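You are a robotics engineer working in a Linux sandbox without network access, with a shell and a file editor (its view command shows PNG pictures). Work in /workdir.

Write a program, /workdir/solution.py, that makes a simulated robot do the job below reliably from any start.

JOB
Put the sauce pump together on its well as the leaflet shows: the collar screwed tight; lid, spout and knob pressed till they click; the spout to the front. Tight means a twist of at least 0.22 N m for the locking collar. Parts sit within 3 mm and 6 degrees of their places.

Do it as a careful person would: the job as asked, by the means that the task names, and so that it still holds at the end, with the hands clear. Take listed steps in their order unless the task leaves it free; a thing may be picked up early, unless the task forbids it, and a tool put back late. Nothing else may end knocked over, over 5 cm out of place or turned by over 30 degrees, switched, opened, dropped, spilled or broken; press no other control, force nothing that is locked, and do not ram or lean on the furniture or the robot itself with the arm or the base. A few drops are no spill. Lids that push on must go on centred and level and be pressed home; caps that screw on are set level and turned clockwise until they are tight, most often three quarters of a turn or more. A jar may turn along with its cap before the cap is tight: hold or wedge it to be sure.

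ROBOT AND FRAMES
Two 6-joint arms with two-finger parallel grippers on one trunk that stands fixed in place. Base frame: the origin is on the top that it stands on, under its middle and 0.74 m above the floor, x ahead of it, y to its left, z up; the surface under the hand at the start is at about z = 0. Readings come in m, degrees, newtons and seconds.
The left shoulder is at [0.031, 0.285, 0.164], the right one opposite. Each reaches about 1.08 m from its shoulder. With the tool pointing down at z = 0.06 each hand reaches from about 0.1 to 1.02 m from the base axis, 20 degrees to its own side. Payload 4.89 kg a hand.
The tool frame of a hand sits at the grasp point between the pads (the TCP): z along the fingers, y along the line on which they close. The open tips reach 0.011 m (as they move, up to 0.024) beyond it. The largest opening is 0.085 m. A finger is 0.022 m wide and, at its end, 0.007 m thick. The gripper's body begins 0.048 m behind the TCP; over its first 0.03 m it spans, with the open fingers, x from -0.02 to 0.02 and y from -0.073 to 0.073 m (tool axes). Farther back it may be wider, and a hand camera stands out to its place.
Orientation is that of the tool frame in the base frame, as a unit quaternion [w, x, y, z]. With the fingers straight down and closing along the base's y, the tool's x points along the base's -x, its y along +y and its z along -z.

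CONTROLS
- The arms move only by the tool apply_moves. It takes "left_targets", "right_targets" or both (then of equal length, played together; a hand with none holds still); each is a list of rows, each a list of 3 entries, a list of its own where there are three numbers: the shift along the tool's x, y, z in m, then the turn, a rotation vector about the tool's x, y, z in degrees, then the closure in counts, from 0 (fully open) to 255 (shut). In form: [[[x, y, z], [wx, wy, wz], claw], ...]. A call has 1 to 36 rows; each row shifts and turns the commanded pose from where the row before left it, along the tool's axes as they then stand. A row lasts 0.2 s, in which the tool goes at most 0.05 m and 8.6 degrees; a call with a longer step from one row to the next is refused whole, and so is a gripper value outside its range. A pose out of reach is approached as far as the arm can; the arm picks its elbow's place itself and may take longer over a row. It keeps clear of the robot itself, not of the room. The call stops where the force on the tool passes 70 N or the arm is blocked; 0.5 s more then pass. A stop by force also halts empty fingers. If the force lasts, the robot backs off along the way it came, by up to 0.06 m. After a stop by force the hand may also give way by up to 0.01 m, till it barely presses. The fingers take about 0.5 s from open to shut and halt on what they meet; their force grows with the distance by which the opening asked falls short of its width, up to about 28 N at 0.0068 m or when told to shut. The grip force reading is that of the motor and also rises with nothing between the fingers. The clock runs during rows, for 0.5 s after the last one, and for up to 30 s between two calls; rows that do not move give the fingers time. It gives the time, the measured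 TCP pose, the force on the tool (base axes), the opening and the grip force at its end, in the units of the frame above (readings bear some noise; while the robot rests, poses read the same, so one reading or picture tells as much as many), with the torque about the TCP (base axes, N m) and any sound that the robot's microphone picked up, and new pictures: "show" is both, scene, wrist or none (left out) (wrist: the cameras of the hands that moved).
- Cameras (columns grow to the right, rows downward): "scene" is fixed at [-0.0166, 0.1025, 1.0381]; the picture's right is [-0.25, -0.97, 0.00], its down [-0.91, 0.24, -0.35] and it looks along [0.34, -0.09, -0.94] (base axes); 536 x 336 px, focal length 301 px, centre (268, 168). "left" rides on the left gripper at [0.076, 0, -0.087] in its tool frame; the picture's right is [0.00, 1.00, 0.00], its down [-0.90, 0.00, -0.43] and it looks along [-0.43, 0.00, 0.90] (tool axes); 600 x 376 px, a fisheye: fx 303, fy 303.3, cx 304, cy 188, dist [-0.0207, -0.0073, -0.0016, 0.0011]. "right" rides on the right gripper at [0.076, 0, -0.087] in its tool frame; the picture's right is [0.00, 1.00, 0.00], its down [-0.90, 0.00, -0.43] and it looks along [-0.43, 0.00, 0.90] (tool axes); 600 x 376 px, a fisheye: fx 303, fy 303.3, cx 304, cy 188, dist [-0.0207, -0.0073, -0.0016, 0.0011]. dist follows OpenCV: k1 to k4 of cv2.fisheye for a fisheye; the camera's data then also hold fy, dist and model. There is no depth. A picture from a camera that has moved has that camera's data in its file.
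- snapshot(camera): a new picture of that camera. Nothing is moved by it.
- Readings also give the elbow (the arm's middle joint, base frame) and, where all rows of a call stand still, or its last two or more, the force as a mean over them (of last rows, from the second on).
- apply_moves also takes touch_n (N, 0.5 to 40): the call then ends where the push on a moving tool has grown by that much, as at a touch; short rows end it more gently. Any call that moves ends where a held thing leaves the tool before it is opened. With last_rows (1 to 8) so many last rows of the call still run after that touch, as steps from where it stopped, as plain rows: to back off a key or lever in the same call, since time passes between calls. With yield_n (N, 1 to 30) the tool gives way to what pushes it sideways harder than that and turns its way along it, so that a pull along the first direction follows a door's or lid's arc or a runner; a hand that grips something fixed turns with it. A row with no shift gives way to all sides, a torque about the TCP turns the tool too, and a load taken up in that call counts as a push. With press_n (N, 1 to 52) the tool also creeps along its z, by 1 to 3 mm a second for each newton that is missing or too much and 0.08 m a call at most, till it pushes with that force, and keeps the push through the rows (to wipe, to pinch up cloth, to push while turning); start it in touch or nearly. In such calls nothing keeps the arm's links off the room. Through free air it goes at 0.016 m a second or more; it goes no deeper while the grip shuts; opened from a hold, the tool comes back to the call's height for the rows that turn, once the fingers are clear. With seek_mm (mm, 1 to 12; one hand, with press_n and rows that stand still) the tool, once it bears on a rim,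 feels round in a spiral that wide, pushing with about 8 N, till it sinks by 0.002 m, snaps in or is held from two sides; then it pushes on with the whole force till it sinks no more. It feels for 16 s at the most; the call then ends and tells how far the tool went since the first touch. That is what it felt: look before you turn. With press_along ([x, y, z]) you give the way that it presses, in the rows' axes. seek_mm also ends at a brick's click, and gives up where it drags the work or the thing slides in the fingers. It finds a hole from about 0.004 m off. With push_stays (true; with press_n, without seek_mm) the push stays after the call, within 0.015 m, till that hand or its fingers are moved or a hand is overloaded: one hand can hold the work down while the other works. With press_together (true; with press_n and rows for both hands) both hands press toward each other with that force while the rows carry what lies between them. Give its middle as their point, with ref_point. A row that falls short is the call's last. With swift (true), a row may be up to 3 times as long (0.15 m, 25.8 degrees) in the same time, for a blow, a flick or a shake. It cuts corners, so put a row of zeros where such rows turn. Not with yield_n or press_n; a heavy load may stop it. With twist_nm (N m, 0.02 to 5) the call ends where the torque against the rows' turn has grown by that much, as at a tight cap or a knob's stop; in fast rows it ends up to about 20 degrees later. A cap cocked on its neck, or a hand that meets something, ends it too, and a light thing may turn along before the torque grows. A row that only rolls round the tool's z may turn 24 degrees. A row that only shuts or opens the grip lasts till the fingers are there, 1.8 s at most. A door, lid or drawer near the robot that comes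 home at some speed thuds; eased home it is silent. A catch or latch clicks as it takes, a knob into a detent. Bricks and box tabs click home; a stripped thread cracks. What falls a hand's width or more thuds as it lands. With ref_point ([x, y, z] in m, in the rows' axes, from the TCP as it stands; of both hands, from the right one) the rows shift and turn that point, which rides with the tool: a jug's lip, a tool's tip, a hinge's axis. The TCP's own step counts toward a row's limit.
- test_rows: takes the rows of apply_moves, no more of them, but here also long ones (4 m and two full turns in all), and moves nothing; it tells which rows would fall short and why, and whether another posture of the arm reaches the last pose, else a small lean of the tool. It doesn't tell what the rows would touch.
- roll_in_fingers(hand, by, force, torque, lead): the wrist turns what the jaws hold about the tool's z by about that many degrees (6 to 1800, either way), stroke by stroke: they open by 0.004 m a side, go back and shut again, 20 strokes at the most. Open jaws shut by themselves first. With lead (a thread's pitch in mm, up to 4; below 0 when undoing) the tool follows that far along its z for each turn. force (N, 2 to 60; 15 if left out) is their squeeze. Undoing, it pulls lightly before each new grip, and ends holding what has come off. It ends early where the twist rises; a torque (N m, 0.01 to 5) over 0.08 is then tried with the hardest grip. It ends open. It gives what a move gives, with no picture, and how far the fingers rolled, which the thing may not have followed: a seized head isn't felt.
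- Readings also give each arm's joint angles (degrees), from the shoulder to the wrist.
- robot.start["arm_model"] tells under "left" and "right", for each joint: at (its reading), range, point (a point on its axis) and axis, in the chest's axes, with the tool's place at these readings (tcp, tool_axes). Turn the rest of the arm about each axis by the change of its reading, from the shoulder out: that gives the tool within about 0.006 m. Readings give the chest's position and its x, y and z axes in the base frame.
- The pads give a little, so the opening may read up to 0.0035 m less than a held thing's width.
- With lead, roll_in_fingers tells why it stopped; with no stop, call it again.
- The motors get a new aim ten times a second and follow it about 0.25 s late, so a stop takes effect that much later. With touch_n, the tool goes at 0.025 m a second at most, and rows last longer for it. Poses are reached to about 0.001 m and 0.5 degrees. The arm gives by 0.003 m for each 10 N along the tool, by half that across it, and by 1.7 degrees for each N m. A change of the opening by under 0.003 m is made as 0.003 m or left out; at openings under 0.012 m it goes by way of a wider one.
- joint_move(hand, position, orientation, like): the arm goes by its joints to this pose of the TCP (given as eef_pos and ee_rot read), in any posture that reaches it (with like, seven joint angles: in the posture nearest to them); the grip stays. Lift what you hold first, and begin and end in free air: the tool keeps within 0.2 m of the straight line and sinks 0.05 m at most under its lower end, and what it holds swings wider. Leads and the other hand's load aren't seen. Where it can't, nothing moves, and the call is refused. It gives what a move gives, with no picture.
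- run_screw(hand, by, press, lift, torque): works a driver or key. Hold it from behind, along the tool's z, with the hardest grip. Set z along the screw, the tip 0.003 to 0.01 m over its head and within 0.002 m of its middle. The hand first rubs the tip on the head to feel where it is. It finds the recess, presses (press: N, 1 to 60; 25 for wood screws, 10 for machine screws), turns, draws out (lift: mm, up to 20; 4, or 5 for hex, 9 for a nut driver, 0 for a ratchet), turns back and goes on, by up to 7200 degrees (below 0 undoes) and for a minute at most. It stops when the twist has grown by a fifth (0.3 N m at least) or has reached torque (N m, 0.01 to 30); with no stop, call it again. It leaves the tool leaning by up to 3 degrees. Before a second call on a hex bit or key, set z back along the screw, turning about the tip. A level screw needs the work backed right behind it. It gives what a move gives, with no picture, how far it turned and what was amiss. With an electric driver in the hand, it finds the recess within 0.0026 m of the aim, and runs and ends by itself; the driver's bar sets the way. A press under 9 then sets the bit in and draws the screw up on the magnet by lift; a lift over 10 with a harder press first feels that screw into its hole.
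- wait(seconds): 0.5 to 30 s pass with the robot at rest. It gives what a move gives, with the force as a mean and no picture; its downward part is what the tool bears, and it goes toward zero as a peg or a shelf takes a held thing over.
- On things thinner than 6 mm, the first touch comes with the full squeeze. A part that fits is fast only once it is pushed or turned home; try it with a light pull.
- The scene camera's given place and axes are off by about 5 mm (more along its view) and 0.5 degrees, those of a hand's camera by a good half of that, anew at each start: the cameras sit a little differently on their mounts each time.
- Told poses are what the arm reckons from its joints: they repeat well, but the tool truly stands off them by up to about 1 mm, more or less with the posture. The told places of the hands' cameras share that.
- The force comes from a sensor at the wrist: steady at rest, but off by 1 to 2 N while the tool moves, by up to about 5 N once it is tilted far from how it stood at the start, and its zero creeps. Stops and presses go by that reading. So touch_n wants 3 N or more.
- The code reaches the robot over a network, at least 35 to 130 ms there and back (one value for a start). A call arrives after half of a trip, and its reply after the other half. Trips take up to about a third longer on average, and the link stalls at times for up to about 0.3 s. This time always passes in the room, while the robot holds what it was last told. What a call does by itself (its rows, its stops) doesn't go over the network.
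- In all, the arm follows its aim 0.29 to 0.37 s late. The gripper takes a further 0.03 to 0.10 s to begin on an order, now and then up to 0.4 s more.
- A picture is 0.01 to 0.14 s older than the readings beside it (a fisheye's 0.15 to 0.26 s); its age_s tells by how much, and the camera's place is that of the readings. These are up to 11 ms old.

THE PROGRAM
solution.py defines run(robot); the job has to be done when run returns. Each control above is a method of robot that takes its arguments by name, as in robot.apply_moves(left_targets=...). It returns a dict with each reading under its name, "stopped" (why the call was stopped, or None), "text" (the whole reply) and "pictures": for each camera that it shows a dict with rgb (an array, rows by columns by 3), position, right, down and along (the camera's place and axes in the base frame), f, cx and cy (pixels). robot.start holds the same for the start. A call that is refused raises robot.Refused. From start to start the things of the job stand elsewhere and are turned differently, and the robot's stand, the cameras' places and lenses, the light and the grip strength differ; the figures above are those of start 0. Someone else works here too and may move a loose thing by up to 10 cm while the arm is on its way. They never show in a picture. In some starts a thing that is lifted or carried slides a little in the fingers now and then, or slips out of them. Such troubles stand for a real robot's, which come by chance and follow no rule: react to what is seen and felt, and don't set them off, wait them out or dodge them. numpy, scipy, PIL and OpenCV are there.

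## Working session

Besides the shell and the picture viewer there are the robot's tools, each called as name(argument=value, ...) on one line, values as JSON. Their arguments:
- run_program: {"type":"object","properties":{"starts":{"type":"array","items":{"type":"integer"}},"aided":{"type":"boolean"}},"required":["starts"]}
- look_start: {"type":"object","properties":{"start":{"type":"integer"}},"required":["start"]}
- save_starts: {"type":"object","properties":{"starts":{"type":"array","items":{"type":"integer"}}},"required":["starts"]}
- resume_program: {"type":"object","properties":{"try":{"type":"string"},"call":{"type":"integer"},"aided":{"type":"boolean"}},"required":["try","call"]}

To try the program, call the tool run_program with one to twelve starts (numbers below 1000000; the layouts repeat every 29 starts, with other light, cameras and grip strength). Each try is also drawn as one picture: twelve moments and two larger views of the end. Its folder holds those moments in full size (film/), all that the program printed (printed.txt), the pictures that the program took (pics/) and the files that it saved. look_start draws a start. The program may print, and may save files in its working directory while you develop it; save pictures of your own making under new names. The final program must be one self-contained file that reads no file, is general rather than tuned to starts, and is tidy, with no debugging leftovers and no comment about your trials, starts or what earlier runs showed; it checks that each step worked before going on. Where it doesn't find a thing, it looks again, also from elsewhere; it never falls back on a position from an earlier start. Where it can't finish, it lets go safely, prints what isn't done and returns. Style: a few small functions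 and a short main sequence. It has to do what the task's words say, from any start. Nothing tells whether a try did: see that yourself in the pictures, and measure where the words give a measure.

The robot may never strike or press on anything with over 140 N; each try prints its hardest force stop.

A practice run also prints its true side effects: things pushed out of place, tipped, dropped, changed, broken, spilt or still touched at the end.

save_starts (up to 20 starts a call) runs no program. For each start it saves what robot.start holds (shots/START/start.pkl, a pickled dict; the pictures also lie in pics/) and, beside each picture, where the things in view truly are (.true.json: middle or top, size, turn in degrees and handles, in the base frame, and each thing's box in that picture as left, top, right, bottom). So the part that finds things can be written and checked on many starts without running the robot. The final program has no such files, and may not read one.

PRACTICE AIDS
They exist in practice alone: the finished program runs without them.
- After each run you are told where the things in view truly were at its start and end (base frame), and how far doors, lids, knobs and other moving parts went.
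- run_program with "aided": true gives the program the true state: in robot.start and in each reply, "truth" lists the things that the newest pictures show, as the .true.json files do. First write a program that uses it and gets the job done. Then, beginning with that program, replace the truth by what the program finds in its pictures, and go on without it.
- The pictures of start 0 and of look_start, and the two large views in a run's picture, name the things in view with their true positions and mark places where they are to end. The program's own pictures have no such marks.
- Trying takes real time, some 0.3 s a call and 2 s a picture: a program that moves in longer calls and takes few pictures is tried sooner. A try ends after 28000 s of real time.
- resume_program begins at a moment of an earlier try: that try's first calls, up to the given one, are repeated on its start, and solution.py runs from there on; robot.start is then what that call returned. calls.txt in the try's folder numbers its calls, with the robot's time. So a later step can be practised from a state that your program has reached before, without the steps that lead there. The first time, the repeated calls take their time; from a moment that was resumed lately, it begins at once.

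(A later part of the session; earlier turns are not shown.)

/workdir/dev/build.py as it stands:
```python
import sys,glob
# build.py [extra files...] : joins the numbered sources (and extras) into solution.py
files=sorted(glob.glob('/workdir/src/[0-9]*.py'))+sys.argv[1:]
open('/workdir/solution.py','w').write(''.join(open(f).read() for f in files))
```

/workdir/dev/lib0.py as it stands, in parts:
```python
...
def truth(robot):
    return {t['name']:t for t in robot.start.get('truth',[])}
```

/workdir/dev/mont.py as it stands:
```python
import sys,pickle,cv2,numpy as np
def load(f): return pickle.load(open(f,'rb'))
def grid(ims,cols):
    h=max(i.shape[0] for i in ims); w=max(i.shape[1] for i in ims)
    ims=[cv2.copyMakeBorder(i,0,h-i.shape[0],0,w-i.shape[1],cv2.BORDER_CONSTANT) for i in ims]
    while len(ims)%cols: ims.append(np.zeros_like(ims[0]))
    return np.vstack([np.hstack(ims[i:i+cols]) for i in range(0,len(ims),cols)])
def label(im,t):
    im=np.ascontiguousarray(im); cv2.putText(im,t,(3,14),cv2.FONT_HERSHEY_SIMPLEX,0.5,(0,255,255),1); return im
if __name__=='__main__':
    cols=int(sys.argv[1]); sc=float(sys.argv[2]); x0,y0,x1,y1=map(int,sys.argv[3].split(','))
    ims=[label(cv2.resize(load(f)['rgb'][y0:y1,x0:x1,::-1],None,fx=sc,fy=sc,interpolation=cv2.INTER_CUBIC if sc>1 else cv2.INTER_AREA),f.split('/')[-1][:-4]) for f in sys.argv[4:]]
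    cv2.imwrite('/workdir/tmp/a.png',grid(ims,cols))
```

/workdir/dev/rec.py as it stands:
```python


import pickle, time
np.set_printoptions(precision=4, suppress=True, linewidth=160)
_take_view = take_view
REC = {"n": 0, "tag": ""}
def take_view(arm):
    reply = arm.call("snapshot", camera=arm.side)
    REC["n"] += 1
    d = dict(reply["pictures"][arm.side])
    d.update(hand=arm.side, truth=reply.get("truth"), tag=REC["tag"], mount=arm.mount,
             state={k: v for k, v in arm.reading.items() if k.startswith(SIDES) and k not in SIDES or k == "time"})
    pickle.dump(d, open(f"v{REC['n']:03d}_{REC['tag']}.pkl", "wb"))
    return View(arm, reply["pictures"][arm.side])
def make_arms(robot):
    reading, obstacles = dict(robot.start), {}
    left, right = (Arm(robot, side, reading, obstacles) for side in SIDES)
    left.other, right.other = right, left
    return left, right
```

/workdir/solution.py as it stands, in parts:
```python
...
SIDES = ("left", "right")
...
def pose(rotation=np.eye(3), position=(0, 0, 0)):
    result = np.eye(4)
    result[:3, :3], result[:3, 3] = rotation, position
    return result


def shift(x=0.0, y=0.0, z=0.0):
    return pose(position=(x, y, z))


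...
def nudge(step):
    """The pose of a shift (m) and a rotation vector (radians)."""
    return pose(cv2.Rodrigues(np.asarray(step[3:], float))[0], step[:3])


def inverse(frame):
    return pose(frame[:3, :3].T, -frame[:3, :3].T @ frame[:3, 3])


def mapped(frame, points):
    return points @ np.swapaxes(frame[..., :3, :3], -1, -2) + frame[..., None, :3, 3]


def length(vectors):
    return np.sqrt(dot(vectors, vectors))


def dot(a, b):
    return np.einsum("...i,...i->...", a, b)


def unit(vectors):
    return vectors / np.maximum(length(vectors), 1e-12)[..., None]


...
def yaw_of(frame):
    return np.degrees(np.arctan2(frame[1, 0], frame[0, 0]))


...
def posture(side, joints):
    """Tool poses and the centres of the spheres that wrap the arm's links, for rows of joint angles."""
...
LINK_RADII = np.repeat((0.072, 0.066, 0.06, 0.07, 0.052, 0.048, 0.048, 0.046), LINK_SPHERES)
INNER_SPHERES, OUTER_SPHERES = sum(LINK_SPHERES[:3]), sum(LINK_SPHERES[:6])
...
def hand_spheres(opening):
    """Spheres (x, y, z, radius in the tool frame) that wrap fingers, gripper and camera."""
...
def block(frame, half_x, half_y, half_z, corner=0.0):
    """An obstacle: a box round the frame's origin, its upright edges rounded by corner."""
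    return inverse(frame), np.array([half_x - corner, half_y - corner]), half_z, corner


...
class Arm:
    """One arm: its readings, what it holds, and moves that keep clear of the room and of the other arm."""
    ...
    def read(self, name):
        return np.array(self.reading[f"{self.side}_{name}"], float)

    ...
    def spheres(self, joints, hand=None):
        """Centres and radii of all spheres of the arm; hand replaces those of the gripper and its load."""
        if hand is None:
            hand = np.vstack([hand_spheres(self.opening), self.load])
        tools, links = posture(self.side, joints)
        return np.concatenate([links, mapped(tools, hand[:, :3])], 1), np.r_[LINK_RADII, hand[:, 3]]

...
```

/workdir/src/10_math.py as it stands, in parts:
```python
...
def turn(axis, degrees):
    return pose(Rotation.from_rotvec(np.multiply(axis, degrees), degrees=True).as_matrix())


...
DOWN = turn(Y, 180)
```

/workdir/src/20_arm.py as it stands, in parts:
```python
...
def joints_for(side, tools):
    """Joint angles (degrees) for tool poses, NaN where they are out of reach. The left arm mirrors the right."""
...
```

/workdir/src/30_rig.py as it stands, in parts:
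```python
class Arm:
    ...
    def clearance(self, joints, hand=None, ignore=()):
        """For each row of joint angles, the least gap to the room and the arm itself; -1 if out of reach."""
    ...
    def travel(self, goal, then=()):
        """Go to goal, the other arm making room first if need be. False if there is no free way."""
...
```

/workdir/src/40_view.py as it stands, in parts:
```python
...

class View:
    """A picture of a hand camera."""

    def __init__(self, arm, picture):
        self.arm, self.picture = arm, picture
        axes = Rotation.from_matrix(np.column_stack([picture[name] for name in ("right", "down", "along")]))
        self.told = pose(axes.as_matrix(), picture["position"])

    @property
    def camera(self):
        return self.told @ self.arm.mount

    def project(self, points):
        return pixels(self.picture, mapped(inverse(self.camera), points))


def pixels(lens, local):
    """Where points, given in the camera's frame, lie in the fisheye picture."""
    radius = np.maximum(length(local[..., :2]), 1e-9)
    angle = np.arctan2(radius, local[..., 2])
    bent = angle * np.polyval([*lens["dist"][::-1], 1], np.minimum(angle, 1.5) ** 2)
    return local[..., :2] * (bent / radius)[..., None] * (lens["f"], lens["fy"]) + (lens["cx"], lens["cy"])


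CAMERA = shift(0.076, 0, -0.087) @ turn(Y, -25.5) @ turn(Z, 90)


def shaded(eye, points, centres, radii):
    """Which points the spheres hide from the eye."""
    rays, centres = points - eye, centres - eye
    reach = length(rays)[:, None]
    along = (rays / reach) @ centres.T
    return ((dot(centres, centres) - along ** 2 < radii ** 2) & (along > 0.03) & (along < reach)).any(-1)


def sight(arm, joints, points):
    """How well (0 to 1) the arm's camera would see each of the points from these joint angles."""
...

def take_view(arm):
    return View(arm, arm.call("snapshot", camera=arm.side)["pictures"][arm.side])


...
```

View /workdir/tmp/a.png

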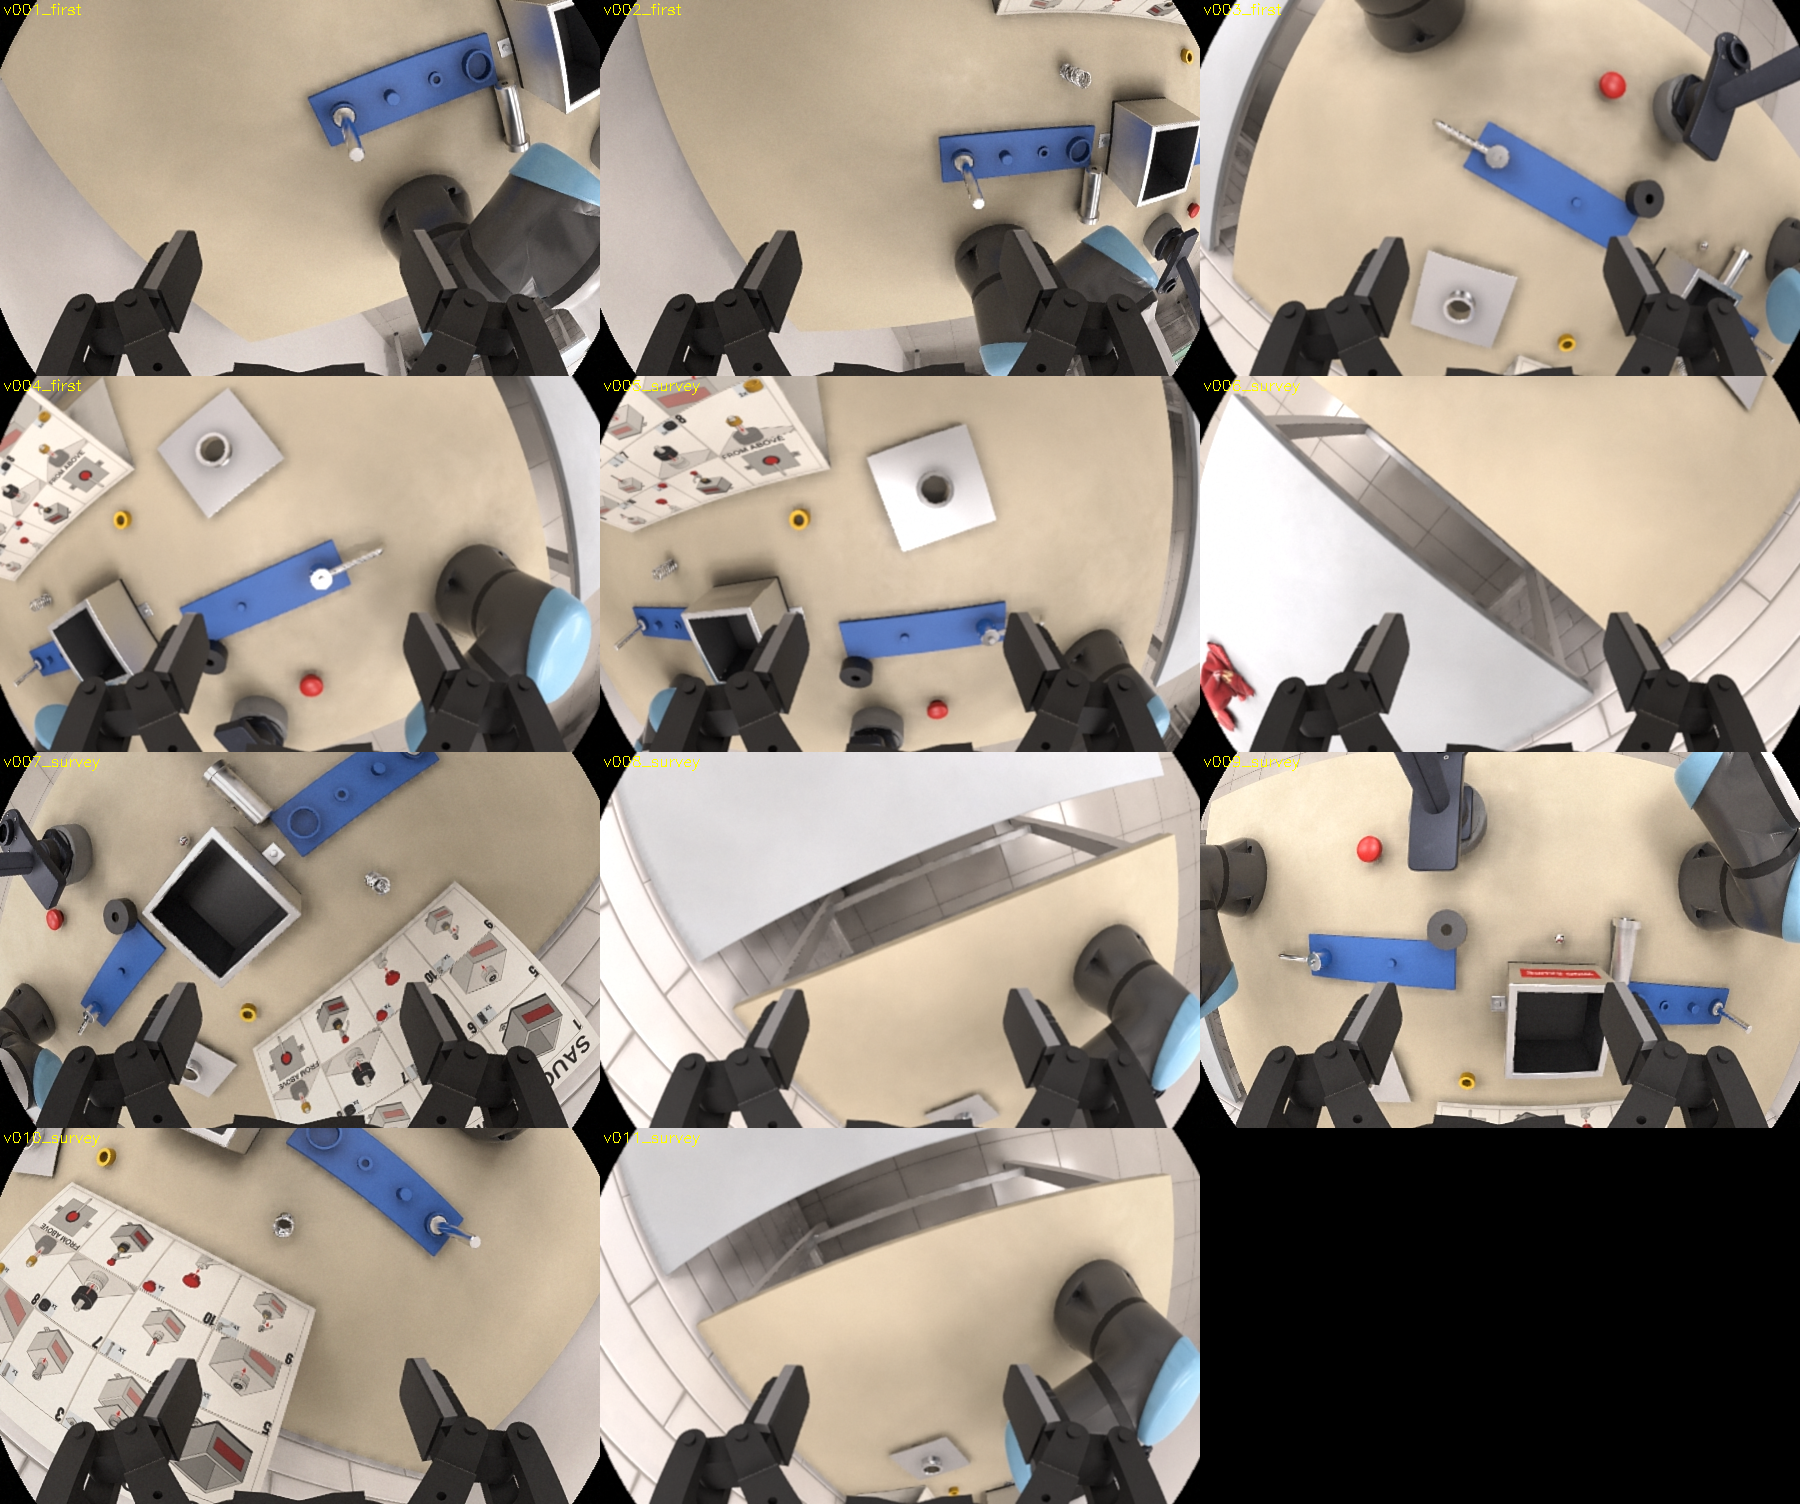

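```bash
cd /workdir; cat > dev/t3.py <<'EOF'
import pickle,numpy as np,cv2,sys,glob
sys.path.insert(0,'dev')
from mont import *
pics=[load(f)['rgb'] for f in (glob.glob('runs/007_start24/v007*')[0],glob.glob('runs/007_start0/v005*')[0],glob.glob('runs/007_start3/v005*')[0])]
pics+=[load(f'shots/{s}/start.pkl')['pictures'][h]['rgb'] for s,h in((3,'right'),(11,'left'))]
ims=[]
for rgb in pics:
    l=np.log(cv2.GaussianBlur(rgb.astype(np.float32),(0,0),.7)+8)
    u=l[...,0]-l[...,1]; v=l[...,2]-(l[...,0]+l[...,1])/2; L=l.mean(-1)
    m=(L>4.3)&(v<-.03)&(v>-.5)
    m[230:]=0
    v0=np.percentile(v[m],35); m&=np.abs(v-v0)<.04; u0=np.median(u[m]); L0=np.median(L[m])
    print(round(u0,3),round(v0,3),round(np.exp(L0)))
    g=lambda x:cv2.applyColorMap(np.clip(x*255,0,255).astype(np.uint8),cv2.COLORMAP_TURBO)
    ims+=[rgb[:,:,::-1],g((v-v0+.1)/.5),g((u-u0+.15)/.3)]
cv2.imwrite('tmp/a.png',grid([i[:300] for i in ims],3))
EOF
python3 dev/t3.py
```

```text
0.091 -0.194 160
0.056 -0.151 190
0.073 -0.19 221
0.073 -0.191 205
0.045 -0.143 136
```

View /workdir/tmp/a.png

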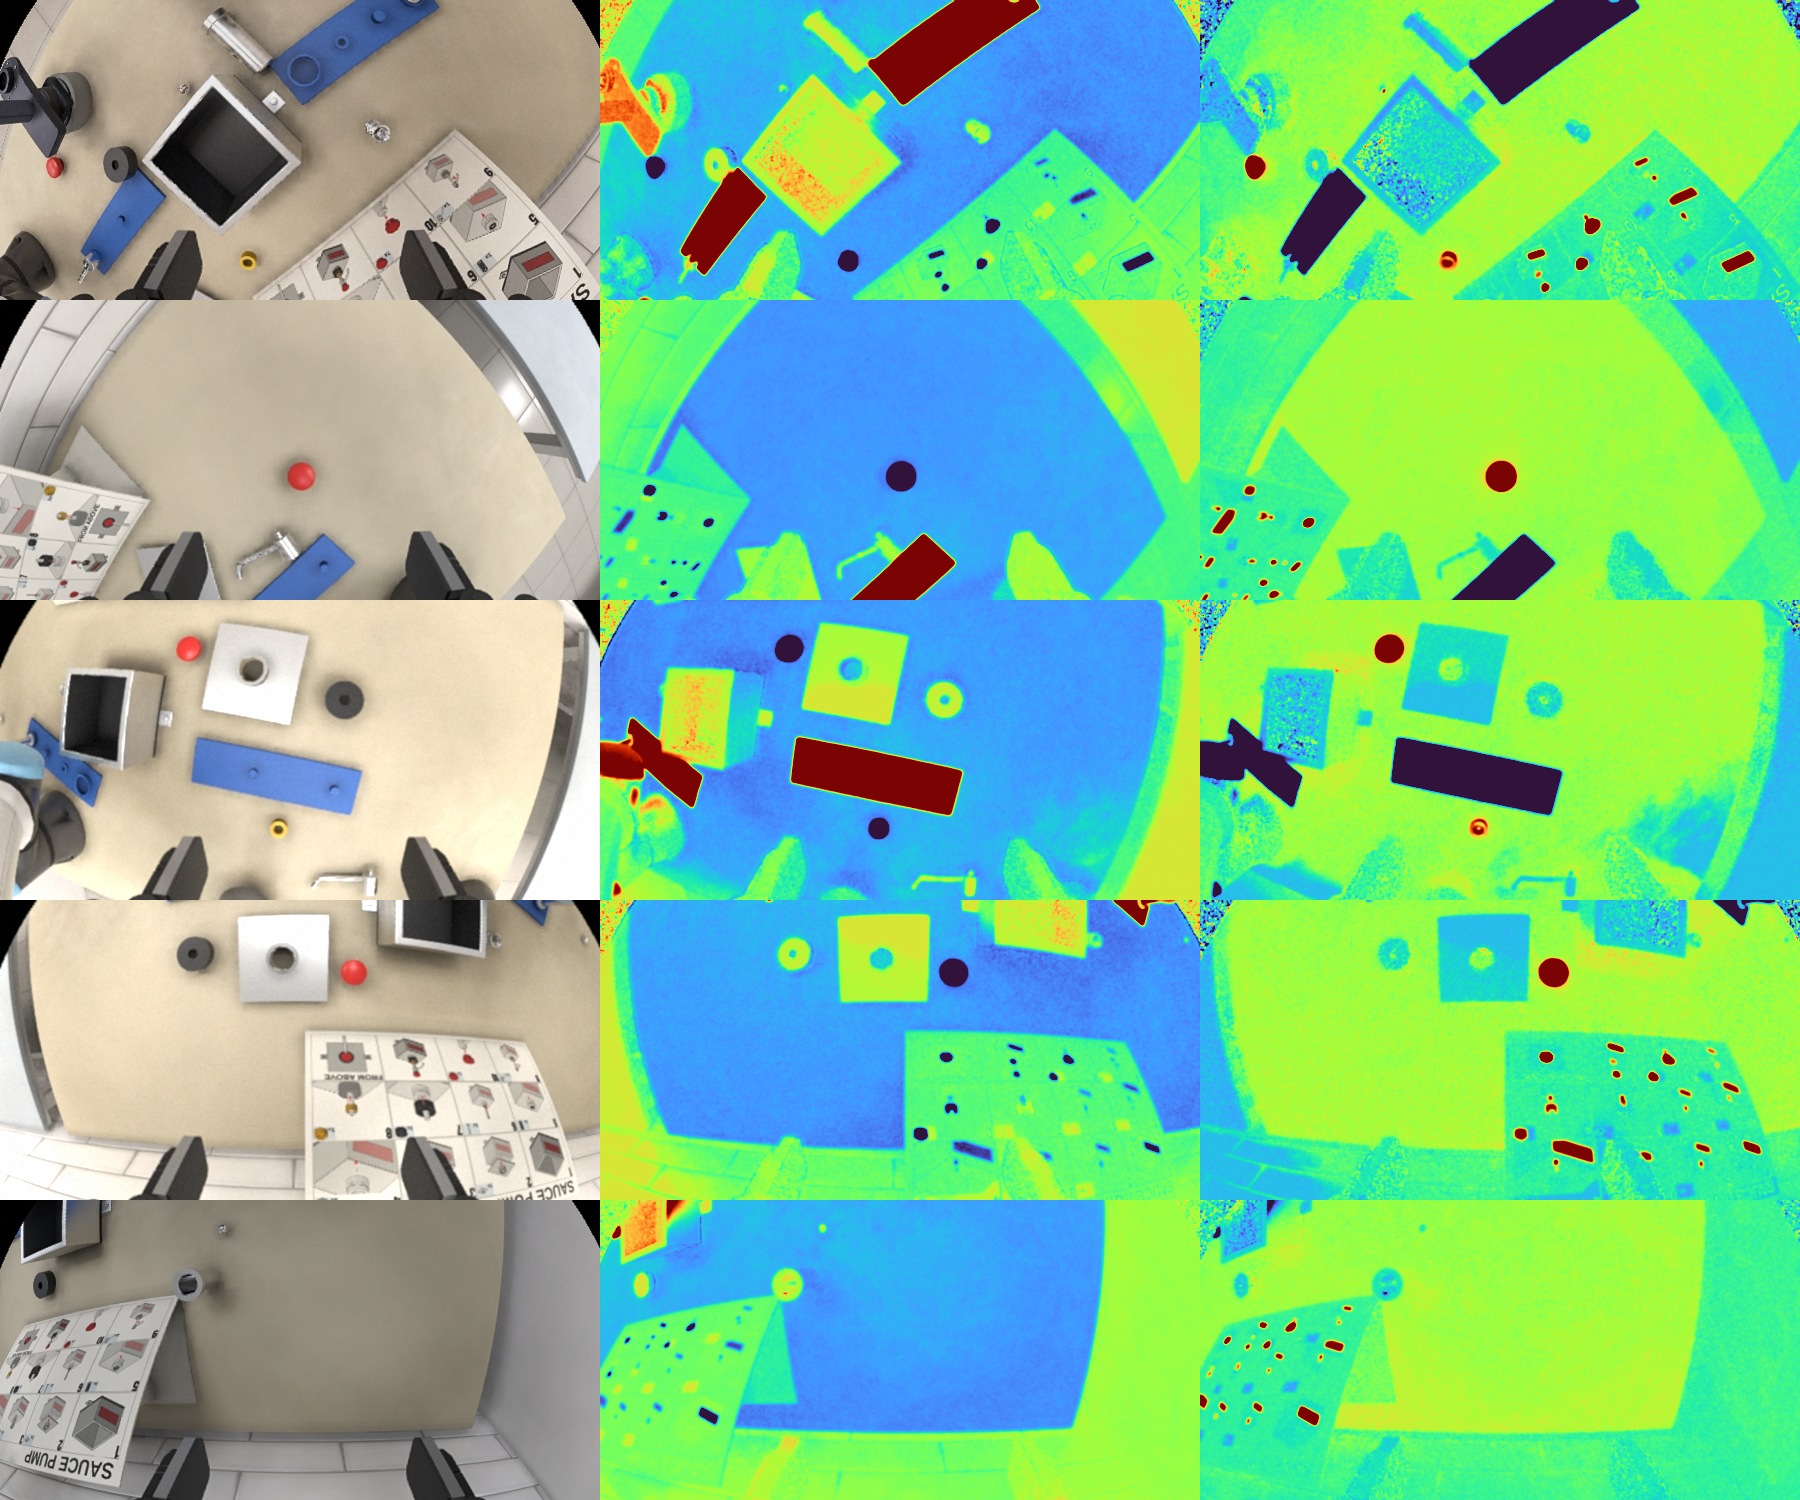

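```bash
cd /workdir
cat > src/50_shape.py <<'EOF'


# ---------------------------------------------------------------- shapes, and how they show in a picture

class Solid:
    """A piece of a thing: a tube, box or ball round the z axis of its frame, from height low to high."""

    def __init__(self, kind, half, low, high, colour, bore=0.0, frame=np.eye(4)):
        self.kind, self.half, self.low, self.high = kind, np.broadcast_to(half, 2), low, high
        self.colour, self.bore, self.frame = colour, bore, frame

    def obstacle(self, place):
        middle = place @ self.frame @ shift(z=(self.low + self.high) / 2)
        return block(middle, *self.half, (self.high - self.low) / 2, 0 if self.kind == "box" else self.half[0])

    def hit(self, eye, rays, shrink=0.0):
        """Where unit rays enter (inf if they miss), the normals there, and which of them go into the bore."""
        eye, rays = mapped(inverse(self.frame), eye[None])[0], rays @ self.frame[:3, :3] + 1e-12
        middle, half = (self.low + self.high) / 2 * Z, np.r_[self.half, (self.high - self.low) / 2] - shrink
        eye = eye - middle
        enter, leave = -eye / rays - half / np.abs(rays), -eye / rays + half / np.abs(rays)
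        normals = -np.sign(rays) * np.eye(3)[enter.argmax(-1)]
        if self.kind != "box":
            flat = np.array([1, 1, self.kind == "ball"])
            a, b, c = dot(rays * flat, rays), rays @ (eye * flat), eye @ (eye * flat) - half[0] ** 2
            root = np.sqrt(np.maximum(b * b - a * c, 0))
            enter[:, :2], leave[:, :2] = ((-b - root) / a)[:, None], ((-b + root) / a)[:, None]
            curved = unit((eye + enter[:, :1] * rays) * flat)
            normals = np.where(enter[:, :1] >= enter[:, 2:], curved, -np.sign(rays) * Z)
        enter, leave = enter.max(-1), leave.min(-1)
        across = (eye + enter[:, None] * rays)[:, :2]
        inside = (np.abs(across).max(-1) if self.kind == "box" else length(across)) < self.bore
        return np.where((enter < leave) & (enter > 0), enter, np.inf), normals @ self.frame[:3, :3].T, inside

    def outline(self, eye, spacing):
        """Points on the edges and on the silhouette as seen from eye, with their tangents."""
        eye = mapped(inverse(self.frame), eye[None])[0]
        radius, circles, lines = self.half[0], [], []
        if self.kind == "ball":
            across = unit(np.cross(eye - radius * Z, (1, 0.1, 0.01)))
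            circles.append((radius * Z, radius, across, unit(np.cross(eye - radius * Z, across))))
        elif self.kind == "tube":
            circles += [(height * Z, r, X, Y) for height in (self.low, self.high) for r in (radius, self.bore) if r]
            bearing, spread = np.arctan2(eye[1], eye[0]), np.arccos(min(1, radius / max(length(eye[:2]), 1e-9)))
            feet = [radius * (np.cos(a) * X + np.sin(a) * Y) for a in (bearing - spread, bearing + spread) if spread > 0.6]
            lines += [(foot + self.low * Z, foot + self.high * Z) for foot in feet]
        else:
            square = np.array([(1, 1, 0), (-1, 1, 0), (-1, -1, 0), (1, -1, 0)])
            outer = square * np.r_[self.half, 0]
            loops = [outer + self.low * Z, outer + self.high * Z] + [square * self.bore + self.high * Z] * (self.bore > 0)
            lines += [(loop[i - 1], loop[i]) for loop in loops for i in range(4)] + list(zip(loops[0], loops[1]))
        points, tangents = [], []
        for centre, r, u, v in circles:
            angles = np.linspace(0, 2 * np.pi, max(8, int(2 * np.pi * r / spacing)), endpoint=False)[:, None]
            points.append(centre + r * (np.cos(angles) * u + np.sin(angles) * v))
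            tangents.append(np.cos(angles) * v - np.sin(angles) * u)
        for a, b in lines:
            points.append(np.linspace(a, b, 2 + int(length(b - a) / spacing))[1:-1])
            tangents.append(np.tile(unit(b - a), (len(points[-1]), 1)))
        return mapped(self.frame, np.vstack(points)), np.vstack(tangents) @ self.frame[:3, :3].T


def cast(shape, place, eye, rays, shrink=0.0):
    """For each ray the depth of the shape, its normal there, and the index of the solid (-1 in a bore)."""
    hits = [solid.hit(mapped(inverse(place), eye[None])[0], rays @ place[:3, :3], shrink) for solid in shape]
    depths, normals, inside = (np.array(part) for part in zip(*hits))
    first = depths.argmin(0), np.arange(len(rays))
    return depths[first], normals[first] @ place[:3, :3].T, np.where(inside[first], -1, first[0])


def tube(diameter, low, high, colour, bore=0.0, frame=np.eye(4)):
    return Solid("tube", diameter / 2, low, high, colour, bore / 2, frame)


def box(size, low, high, colour, bore=0.0, frame=np.eye(4)):
    return Solid("box", np.divide(size, 2), low, high, colour, bore / 2, frame)


def sample(image, spots):
    """The image's values at fractional pixel places; zero outside it."""
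    flat = spots.reshape(-1, spots.shape[-2], 2).astype(np.float32)
    return cv2.remap(image, flat, None, cv2.INTER_LINEAR).reshape(spots.shape[:-1] + image.shape[2:])


class Edges:
    """The visible outline of a shape in one view, and the picture's edge strength across it."""

    OFFSETS = np.arange(-16, 16.1, 0.5)

    def __init__(self, shape, place, view, screens=()):
        eye = view.camera[:3, 3]
        local_eye = mapped(inverse(place), eye[None])[0]
        spacing = max(3 * length(local_eye) / view.picture["f"], max(solid.half.max() for solid in shape) / 30)
        points, tangents = (np.vstack(part) for part in zip(*(solid.outline(local_eye, spacing) for solid in shape)))
        world = mapped(place, points)
        spots, rays = view.project(world), unit(world - eye)
        shown = sample(view.free, spots[None])[0] > 0.99
        for screen, where in [(shape, place), *screens]:
            shown &= cast(screen, where, eye, rays, 0.0002)[0] > length(world - eye)
        along = view.project(mapped(place, points + 1e-4 * tangents)) - spots
        shown &= length(along) * length(world - eye) > 0.25e-4 * view.picture["f"]
        self.view, self.points, self.spots = view, points[shown], spots[shown]
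        self.normals = unit(along[shown]) @ np.array([[0, 1], [-1, 0]])
        self.strength = np.zeros((0, len(self.OFFSETS)))
        if shown.any():
            probes = self.spots[:, None] + self.OFFSETS[:, None] * self.normals[:, None]
            across, down = (sample(slope, probes) for slope in view.slopes)
            steep = length(across * self.normals[:, None, None, 0] + down * self.normals[:, None, None, 1])
            total = np.sqrt(dot(across, across) + dot(down, down)) + 1e-6
            self.strength = (steep / total) ** 4 * steep / (steep + 0.05)

    def displaced(self, place):
        """How far across itself each outline point lies in the picture if the shape is at place."""
        return dot(self.view.project(mapped(place, self.points)) - self.spots, self.normals)


def strength_at(strength, offsets):
    index = np.clip((offsets - Edges.OFFSETS[0]) * 2, 0, len(Edges.OFFSETS) - 1.001)
    low, rows = index.astype(int), np.arange(len(strength))
    return strength[rows, low] * (1 + low - index) + strength[rows, low + 1] * (index - low)


def nearest_edges(strength, offsets, reach=1.5):
    """The offsets of the strongest edges within reach of the given ones, and their strengths."""
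    inner = strength[:, 1:-1]
    peaks = (inner >= strength[:, :-2]) & (inner > strength[:, 2:]) & (np.abs(Edges.OFFSETS[1:-1] - offsets[:, None]) <= reach)
    best, rows = (inner * peaks).argmax(-1), np.arange(len(strength))
    before, top, after = (strength[rows, best + i] for i in range(3))
    return Edges.OFFSETS[best + 1] + 0.25 * (after - before) / np.maximum(2 * top - before - after, 1e-6), top * peaks[rows, best]


def best_step(strength, jacobian, prior, search):
    """The step (in units of its spread) that lays outlines best on edges: a random search, then least squares."""
    rng, step = np.random.default_rng(0), np.zeros(len(prior))
    spread = np.linalg.cholesky(np.linalg.inv(jacobian.T @ jacobian / len(jacobian) / 6 ** 2 + np.eye(len(prior))))
    for scale in search:
        trials = step + np.vstack([0 * step, scale * rng.normal(size=(400, len(prior))) @ spread.T])
        merit = strength_at(strength, trials @ jacobian.T).sum(-1) - 0.5 * dot(trials + prior, trials + prior)
        step = trials[merit.argmax()]
    for _ in range(5):
        edges, weights = nearest_edges(strength, jacobian @ step)
        weights = weights / (1 + ((edges - jacobian @ step) / 0.6) ** 2)
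        step = np.linalg.solve(jacobian.T * weights @ jacobian + np.eye(len(prior)), jacobian.T @ (weights * edges) - prior)
    return step


def fit(shape, place, views, spread, axes=None, screens=(), rounds=3):
    """Refine a shape's pose on the edges in the views. It may be off by about spread (m, radians) along and about
    axes (those of the base if left out). Returns the pose and the mean edge strength on its outline."""
    pivot = pose(position=place[:3, 3]) if axes is None else axes
    spread, total = np.asarray(spread, float), np.zeros(6)

    def moved(step):
        return pivot @ nudge(step * spread) @ inverse(pivot) @ place

    for search in ((1, 1, 0.6, 0.3, 0.15), (0.5, 0.3, 0.15), (0.15,), ())[:rounds]:
        edges = [Edges(shape, moved(total), view, screens) for view in views]
        strength = np.vstack([edge.strength for edge in edges])
        if len(strength) < 10:
            return place, 0.0
        jacobian = np.column_stack([np.concatenate([edge.displaced(moved(total + 0.01 * unit_step)) for edge in edges]) / 0.01
                                    for unit_step in np.eye(6)])
        step = best_step(strength, jacobian, total, search)
        total = total + step
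    return moved(total), float(strength_at(strength, jacobian @ step).mean())
EOF
python3 - <<'EOF'
s=open('/workdir/src/40_view.py').read()
old=s[s.index('class View:'):s.index('    @property')]
new='''class View:
    """A picture of a hand camera: its slopes, what colour each pixel has, and where the robot does not block it."""

    def __init__(self, arm, picture):
        self.arm, self.picture = arm, picture
        axes = Rotation.from_matrix(np.column_stack([picture[name] for name in ("right", "down", "along")]))
        self.told = pose(axes.as_matrix(), picture["position"])
        self.rays = lens_rays(picture)
        self.free = self.unblocked().astype(np.float32)
        logs = np.log(cv2.GaussianBlur(picture["rgb"].astype(np.float32), (0, 0), 0.6) + 12)
        light, warm, cool = logs.mean(-1), logs[..., 0] - logs[..., 1], logs[..., 2] - logs[..., :2].mean(-1)
        table = (self.free > 0) & (light > 4) & (cool > -0.45) & (np.abs(warm - 0.06) < 0.15)
        table &= np.abs(cool - np.percentile(cool[table], 8) - 0.02) < 0.04
        light, warm, cool = (part - np.median(part[table]) for part in (light, warm, cool))
        self.light, self.warm, self.cool = light, warm, cool
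        blend = np.dstack([np.exp(0.6 * light), np.clip(warm, -0.5, 0.5), 1.5 * np.clip(cool, -0.4, 0.5)]).astype(np.float32)
        self.slopes = [cv2.Scharr(blend, -1, *order, scale=1 / 32) for order in ((1, 0), (0, 1))]

    def unblocked(self):
        """Which pixels show neither the arms nor the mast nor the black corners of the picture."""
        rays = self.rays[::2, ::2].reshape(-1, 3)
        arm, fingers = self.arm, hand_spheres(self.arm.opening)[:-3]
        own, others = posture(arm.side, arm.joints)[1][0, :OUTER_SPHERES], arm.other.spheres(arm.other.joints)
        mast = np.vstack([np.linspace((0, 0, 0.02), (-0.156, 0, 0.8), 25), np.linspace((-0.11, 0, 0.12), (0.04, 0, 0.12), 6)])
        centres = np.vstack([mapped(inverse(self.camera), np.vstack([own, others[0][0], mast])),
                             mapped(inverse(CAMERA @ arm.mount), fingers[:, :3])])
        radii = np.r_[LINK_RADII[:OUTER_SPHERES], others[1], 0.055, 0.05, [0.035] * 29, fingers[:, 3] + 0.003]
        blocked = shaded(np.zeros(3), 2 * rays, centres, radii) | (rays[:, 2] < 0.5)
        size = self.rays.shape[1::-1]
        free = cv2.resize((~blocked).reshape(size[1] // 2, -1).astype(np.uint8), size)
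        return cv2.erode(free, np.ones((5, 5)), borderValue=0, borderType=cv2.BORDER_CONSTANT)

'''
s=s.replace(old,new)
s=s.replace('''CAMERA = shift''','''def lens_rays(lens):
    """The unit ray of each pixel in the camera's frame."""
    rows, columns = np.indices(lens["rgb"].shape[:2])
    flat = np.dstack([(columns - lens["cx"]) / lens["f"], (rows - lens["cy"]) / lens["fy"]])
    angles = np.linspace(0, 1.5, 500)
    angle = np.interp(length(flat), angles * np.polyval([*lens["dist"][::-1], 1], angles ** 2), angles)
    return np.dstack([unit(flat) * np.sin(angle)[..., None], np.cos(angle)]).astype(np.float32)


CAMERA = shift''')
open('/workdir/src/40_view.py','w').write(s)
EOF
cat > dev/off.py <<'EOF'
# offline helpers: exec the sources, load recorded views
import sys,glob,pickle,time,json
sys.path.insert(0,'/workdir/dev')
from mont import *
for _f in sorted(glob.glob('/workdir/src/[0-9]*.py')): exec(compile(open(_f).read(),_f,'exec'))
np.set_printoptions(precision=4, suppress=True, linewidth=170)
def load_views(files,use_mount=False):
    reading,ob={}, {}
    L,R=(Arm(None,s,reading,ob) for s in SIDES); L.other,R.other=R,L
    A={'left':L,'right':R}; out=[]
    for f in files:
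        d=load(f); reading.update(d['state'])
        if use_mount: A[d['hand']].mount=d['mount']
        v=View(A[d['hand']],d); v.name=f.split('/')[-1][:-4]; v.state=d['state']; v.tool=A[d['hand']].tool; out.append(v)
    return out
def draw(view,items,centre=None,half=60,sc=4,dots=True):
    im=view.picture['rgb'][:,:,::-1]
    if centre is None: x0,y0,sc=0,0,sc; crop=im
    else:
        c=view.project(np.array(centre)[None])[0]; x0,y0=int(c[0]-half),int(c[1]-half)
        crop=cv2.getRectSubPix(np.ascontiguousarray(im),(2*half,2*half),(x0+half-.5,y0+half-.5))
    out=cv2.resize(crop,None,fx=sc,fy=sc,interpolation=cv2.INTER_CUBIC)
    for shape,T in items:
        for p in Edges(shape,T,view).spots:
            q=(p-(x0,y0)+.5)*sc-.5
            if sc>1.5: cv2.circle(out,(int(q[0]*16),int(q[1]*16)),14,(0,255,0),-1,cv2.LINE_AA,4)
            elif 0<=q[1]<out.shape[0]-1 and 0<=q[0]<out.shape[1]-1: out[int(q[1]+.5),int(q[0]+.5)]=(0,255,0)
    return label(out,view.name)
def save(ims,cols,f='a'): cv2.imwrite(f'/workdir/tmp/{f}.png',grid(ims,cols))
def start_truth(s):
    T={}
    for k in (s%29,s%29+29):
        for f in glob.glob(f'/workdir/shots/{k}/pics/*.true.json'):
            for o in json.load(open(f))['things']: T[o['name'].split()[-1]]=o
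    return T
EOF
cat > dev/t4.py <<'EOF'
exec(open('/workdir/dev/off.py').read())
t=time.time(); V=load_views(sorted(glob.glob('runs/005_start0/well*.pkl'))+sorted(glob.glob('runs/007_start0/v*.pkl'))); print(time.time()-t,len(V))
well=[box(0.13,0,0.095,'metal',0.112)]
T=shift(0.275,0.0,0)
for i in range(3):
    t=time.time(); T,q=fit(well,T,V[:2],(.006,.006,.004,0,0,.03)); print(T[:3,3],yaw_of(T),q,time.time()-t)
ims=[draw(v,[(well,T)],T[:3,3]+(0,0,.07),120,3) for v in V[:2]]
ims+=[(v.picture['rgb'][:,:,::-1]*(.4+.6*v.free[...,None])).astype(np.uint8) for v in V[2:4]]
save(ims,2)
EOF
python3 dev/t4.py
```

```text
1.7699625492095947 12
[0.2617 0.0004 0.0012] -0.24623867362128313 0.24578489225528313 0.07828497886657715
[0.2618 0.0004 0.0012] -0.25679721540029166 0.24631947679202362 0.07251429557800293
[0.2617 0.0003 0.0013] -0.20472948431685226 0.24621839407865934 0.07291841506958008
```

View /workdir/tmp/a.png

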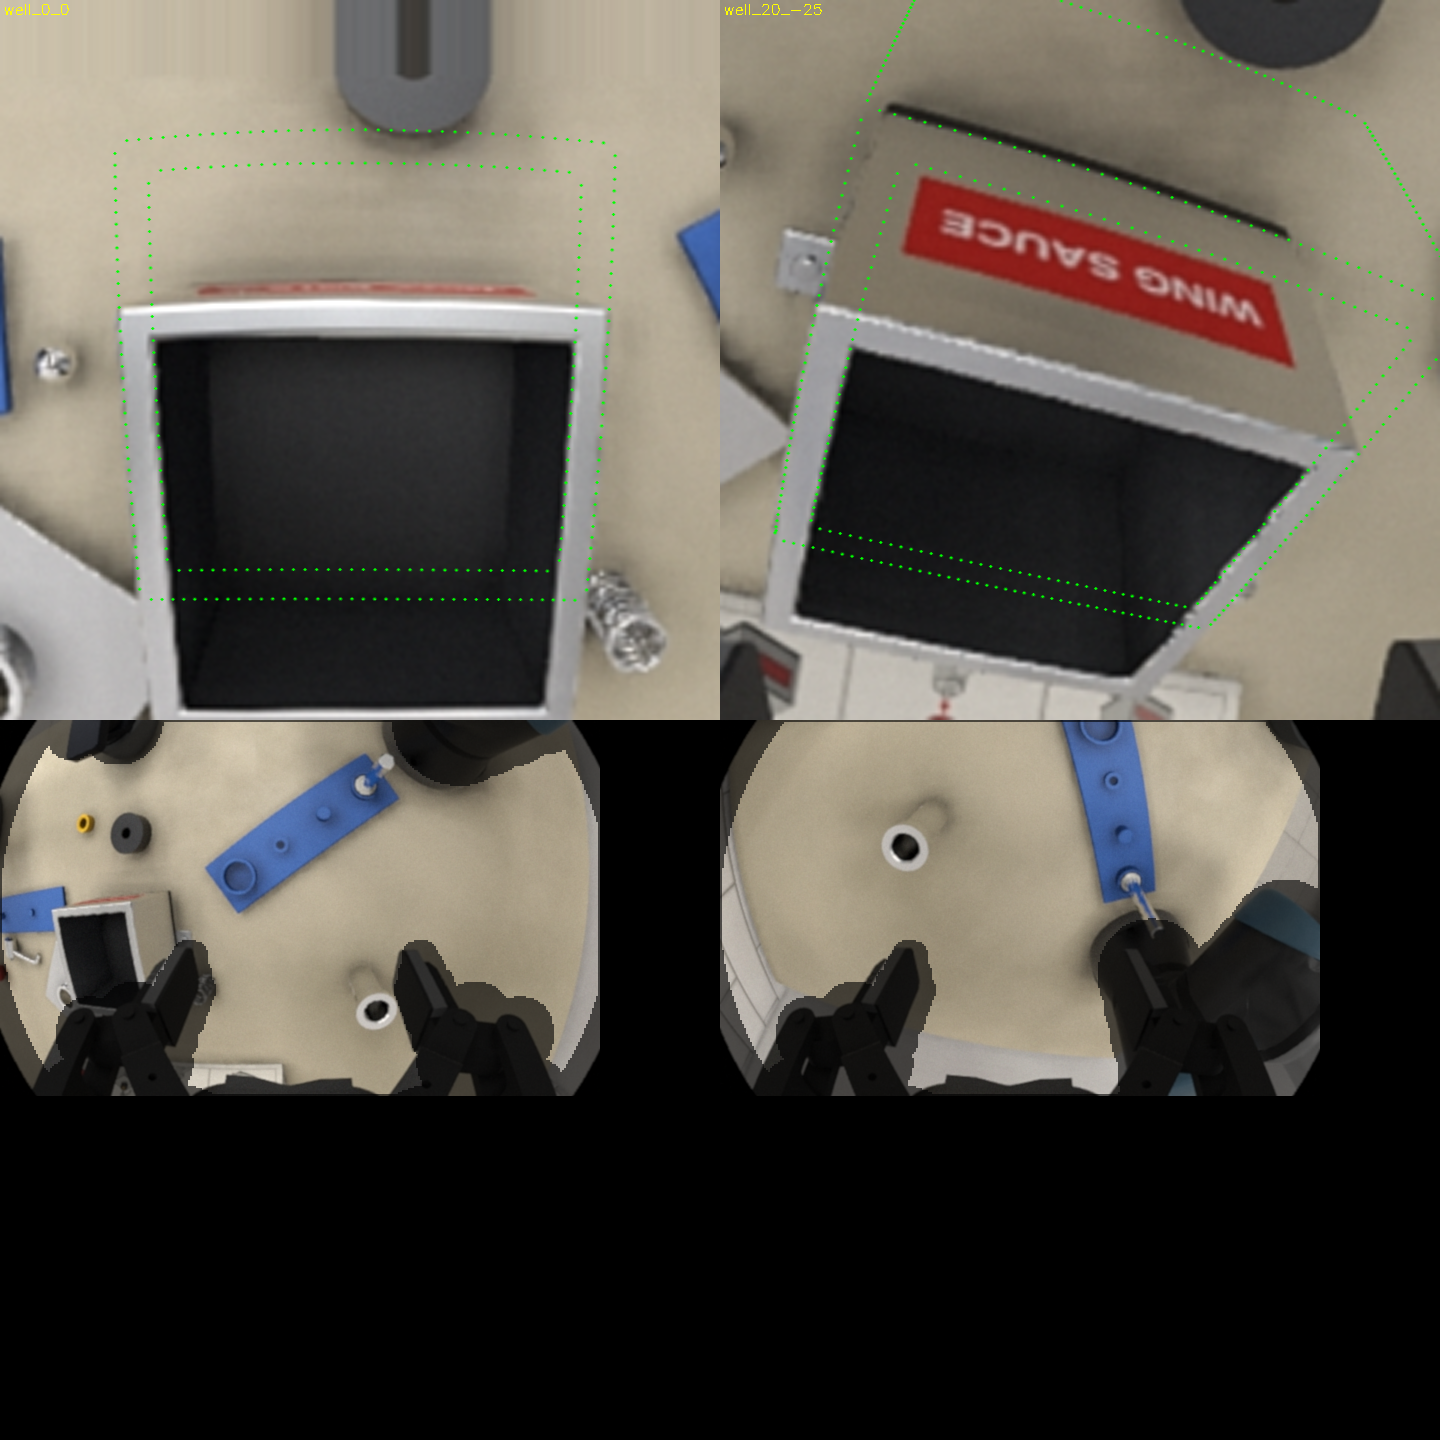

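```bash
cd /workdir; python3 - <<'EOF'
s=open('/workdir/src/40_view.py').read()
s=s.replace('''def take_view(arm):''','''def look_at(arms, point, distance, slant=25, earlier=(), apart=75):
    """Take a picture of a point from nearby, from another side than the earlier views. None if there is no way to."""
    bearings = np.arange(0, 360, 15)
    taken = [unit(view.camera[:2, 3] - point[:2]) for view in earlier]
    options = []
    for arm, farther, steeper in itertools.product(arms, (0, 0.04, 0.09, 0.16), (0, 12, -12)):
        tools = [shift(*point) @ turn(Z, bearing + 180) @ DOWN @ turn(Y, steeper - slant) @ shift(z=-distance - farther)
                 @ turn(Y, 16) @ shift(*-CAMERA[:3, 3]) for bearing in bearings]
        joints = joints_for(arm.side, tools)
        for tool, there, bearing, room in zip(tools, joints, bearings, arm.clearance(joints)):
            if room > 0.008:
                sameness = max([np.degrees(np.arcsin(way @ turn(Z, bearing)[:2, 0] * 0.999)) - 90 + apart for way in taken] + [0])
                effort = np.abs((there - arm.joints) / (100, 150, 150, 300, 300, 300)).sum()
                options.append((effort + 25 * farther + abs(steeper) / 15 + sameness / 20, arm, tool, there))
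    around = point + 0.015 * np.array([X, Y, -X, -Y])
    attempts = 0
    for _, arm, tool, joints in sorted(options, key=lambda option: option[0]):
        if attempts < 12 and sight(arm, joints, around).min() > 0:
            attempts += 1
            if arm.travel(tool):
                return take_view(arm)
    return None


def take_view(arm):''')
open('/workdir/src/40_view.py','w').write(s)
EOF
cat > dev/collect2.py <<'EOF'

import json, glob, os
def run(robot):
    arms = make_arms(robot)
    ob = arms[0].obstacles
    s = int(os.getcwd().split('start')[-1].split('_')[0])
    T = {}
    for k in (s % 29, s % 29 + 29):
        for f in glob.glob(f'/workdir/shots/{k}/pics/*.true.json'):
            for o in json.load(open(f))['things']: T[o['name'].split()[-1]] = o
    L = T.pop('leaflet'); T.pop('board', 0)
    ob["leaflet"] = [block(shift(*L['centre']) @ turn(Z, L['yaw'] + 90) @ turn(Y, 36), 0.01, 0.22, 0.17), block(shift(*L['centre']) @ shift(0.06, 0, -0.03), 0.06, 0.22, 0.11)]
    W = np.array([0.303, 0.1 if s == 2+29 and 0 else 0.0, 0.095])
    ob["well"] = [block(shift(W[0], W[1], 0.048), 0.07, 0.07, 0.05)]
    for n, o in T.items():
        ob[n] = [block(shift(*o['centre']), *(np.array([max(o['size'][:2])] * 2 + [o['size'][2]]) / 2), max(o['size'][:2]) / 2)]
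    for arm in arms:
        REC["tag"] = "well"; vs = []
        for d, sl in ((0.22, 15), (0.2, 15), (0.2, 15), (0.26, 40), (0.26, 40)):
            vs.append(look_at([arm], W, d, sl, vs[-2:], 90))
    for n in ('lid', 'head', 'knob', 'ball', 'ring', 'collar', 'spring', 'barrel', 'plunger'):
        REC["tag"] = n; vs = []
        d = 0.2 if n in ('barrel', 'plunger', 'lid') else 0.16
        for sl in (15, 40, 62):
            v = look_at(arms, np.array(T[n]['centre']), d, sl, vs, 90)
            if v: vs.append(v)
            else: print('none', n, sl)
EOF
python3 dev/build.py dev/rec.py dev/collect2.py; time python3 dev/fake.py 0
```

```text
start 0 time 188 calls 86
real	0m11.041s
user	0m13.323s
sys	0m1.586s
```

run_program(starts=[0], aided=true)

```text
start 0: the program ran to its end; ended at 227 s after 85 calls; force stops 0; side effects: none; picture: runs/008_start0/film.png
truly, at the start (base frame, m): pump barrel middle [0.37, 0.299, 0.048], turned 31.0 degrees; pump spring middle [0.366, 0.1, 0.025], turned -179.0 degrees; pump plunger middle [0.136, 0.312, 0.061], turned -58.0 degrees; portion ring middle [0.133, -0.072, 0.008], turned -16.0 degrees; well lid middle [0.394, -0.158, 0.017], turned 53.0 degrees; locking collar middle [0.164, 0.016, 0.013], turned -168.0 degrees; spout head middle [0.329, -0.295, 0.01], turned 76.0 degrees; pump knob middle [0.371, -0.424, 0.013], turned 164.0 degrees; leaflet middle [0.604, -0.02, 0.133], turned -88.0 degrees
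truly, at the end (base frame, m): pump barrel middle [0.37, 0.299, 0.048], turned 31.0 degrees; pump spring middle [0.366, 0.1, 0.025], turned -179.0 degrees; pump plunger middle [0.136, 0.312, 0.061], turned -58.0 degrees; portion ring middle [0.133, -0.072, 0.008], turned -16.0 degrees; well lid middle [0.394, -0.158, 0.017], turned 53.0 degrees; pump knob middle [0.371, -0.424, 0.013], turned 164.0 degrees; drying board middle [0.184, 0.236, 0.012], turned -58.0 degrees
```

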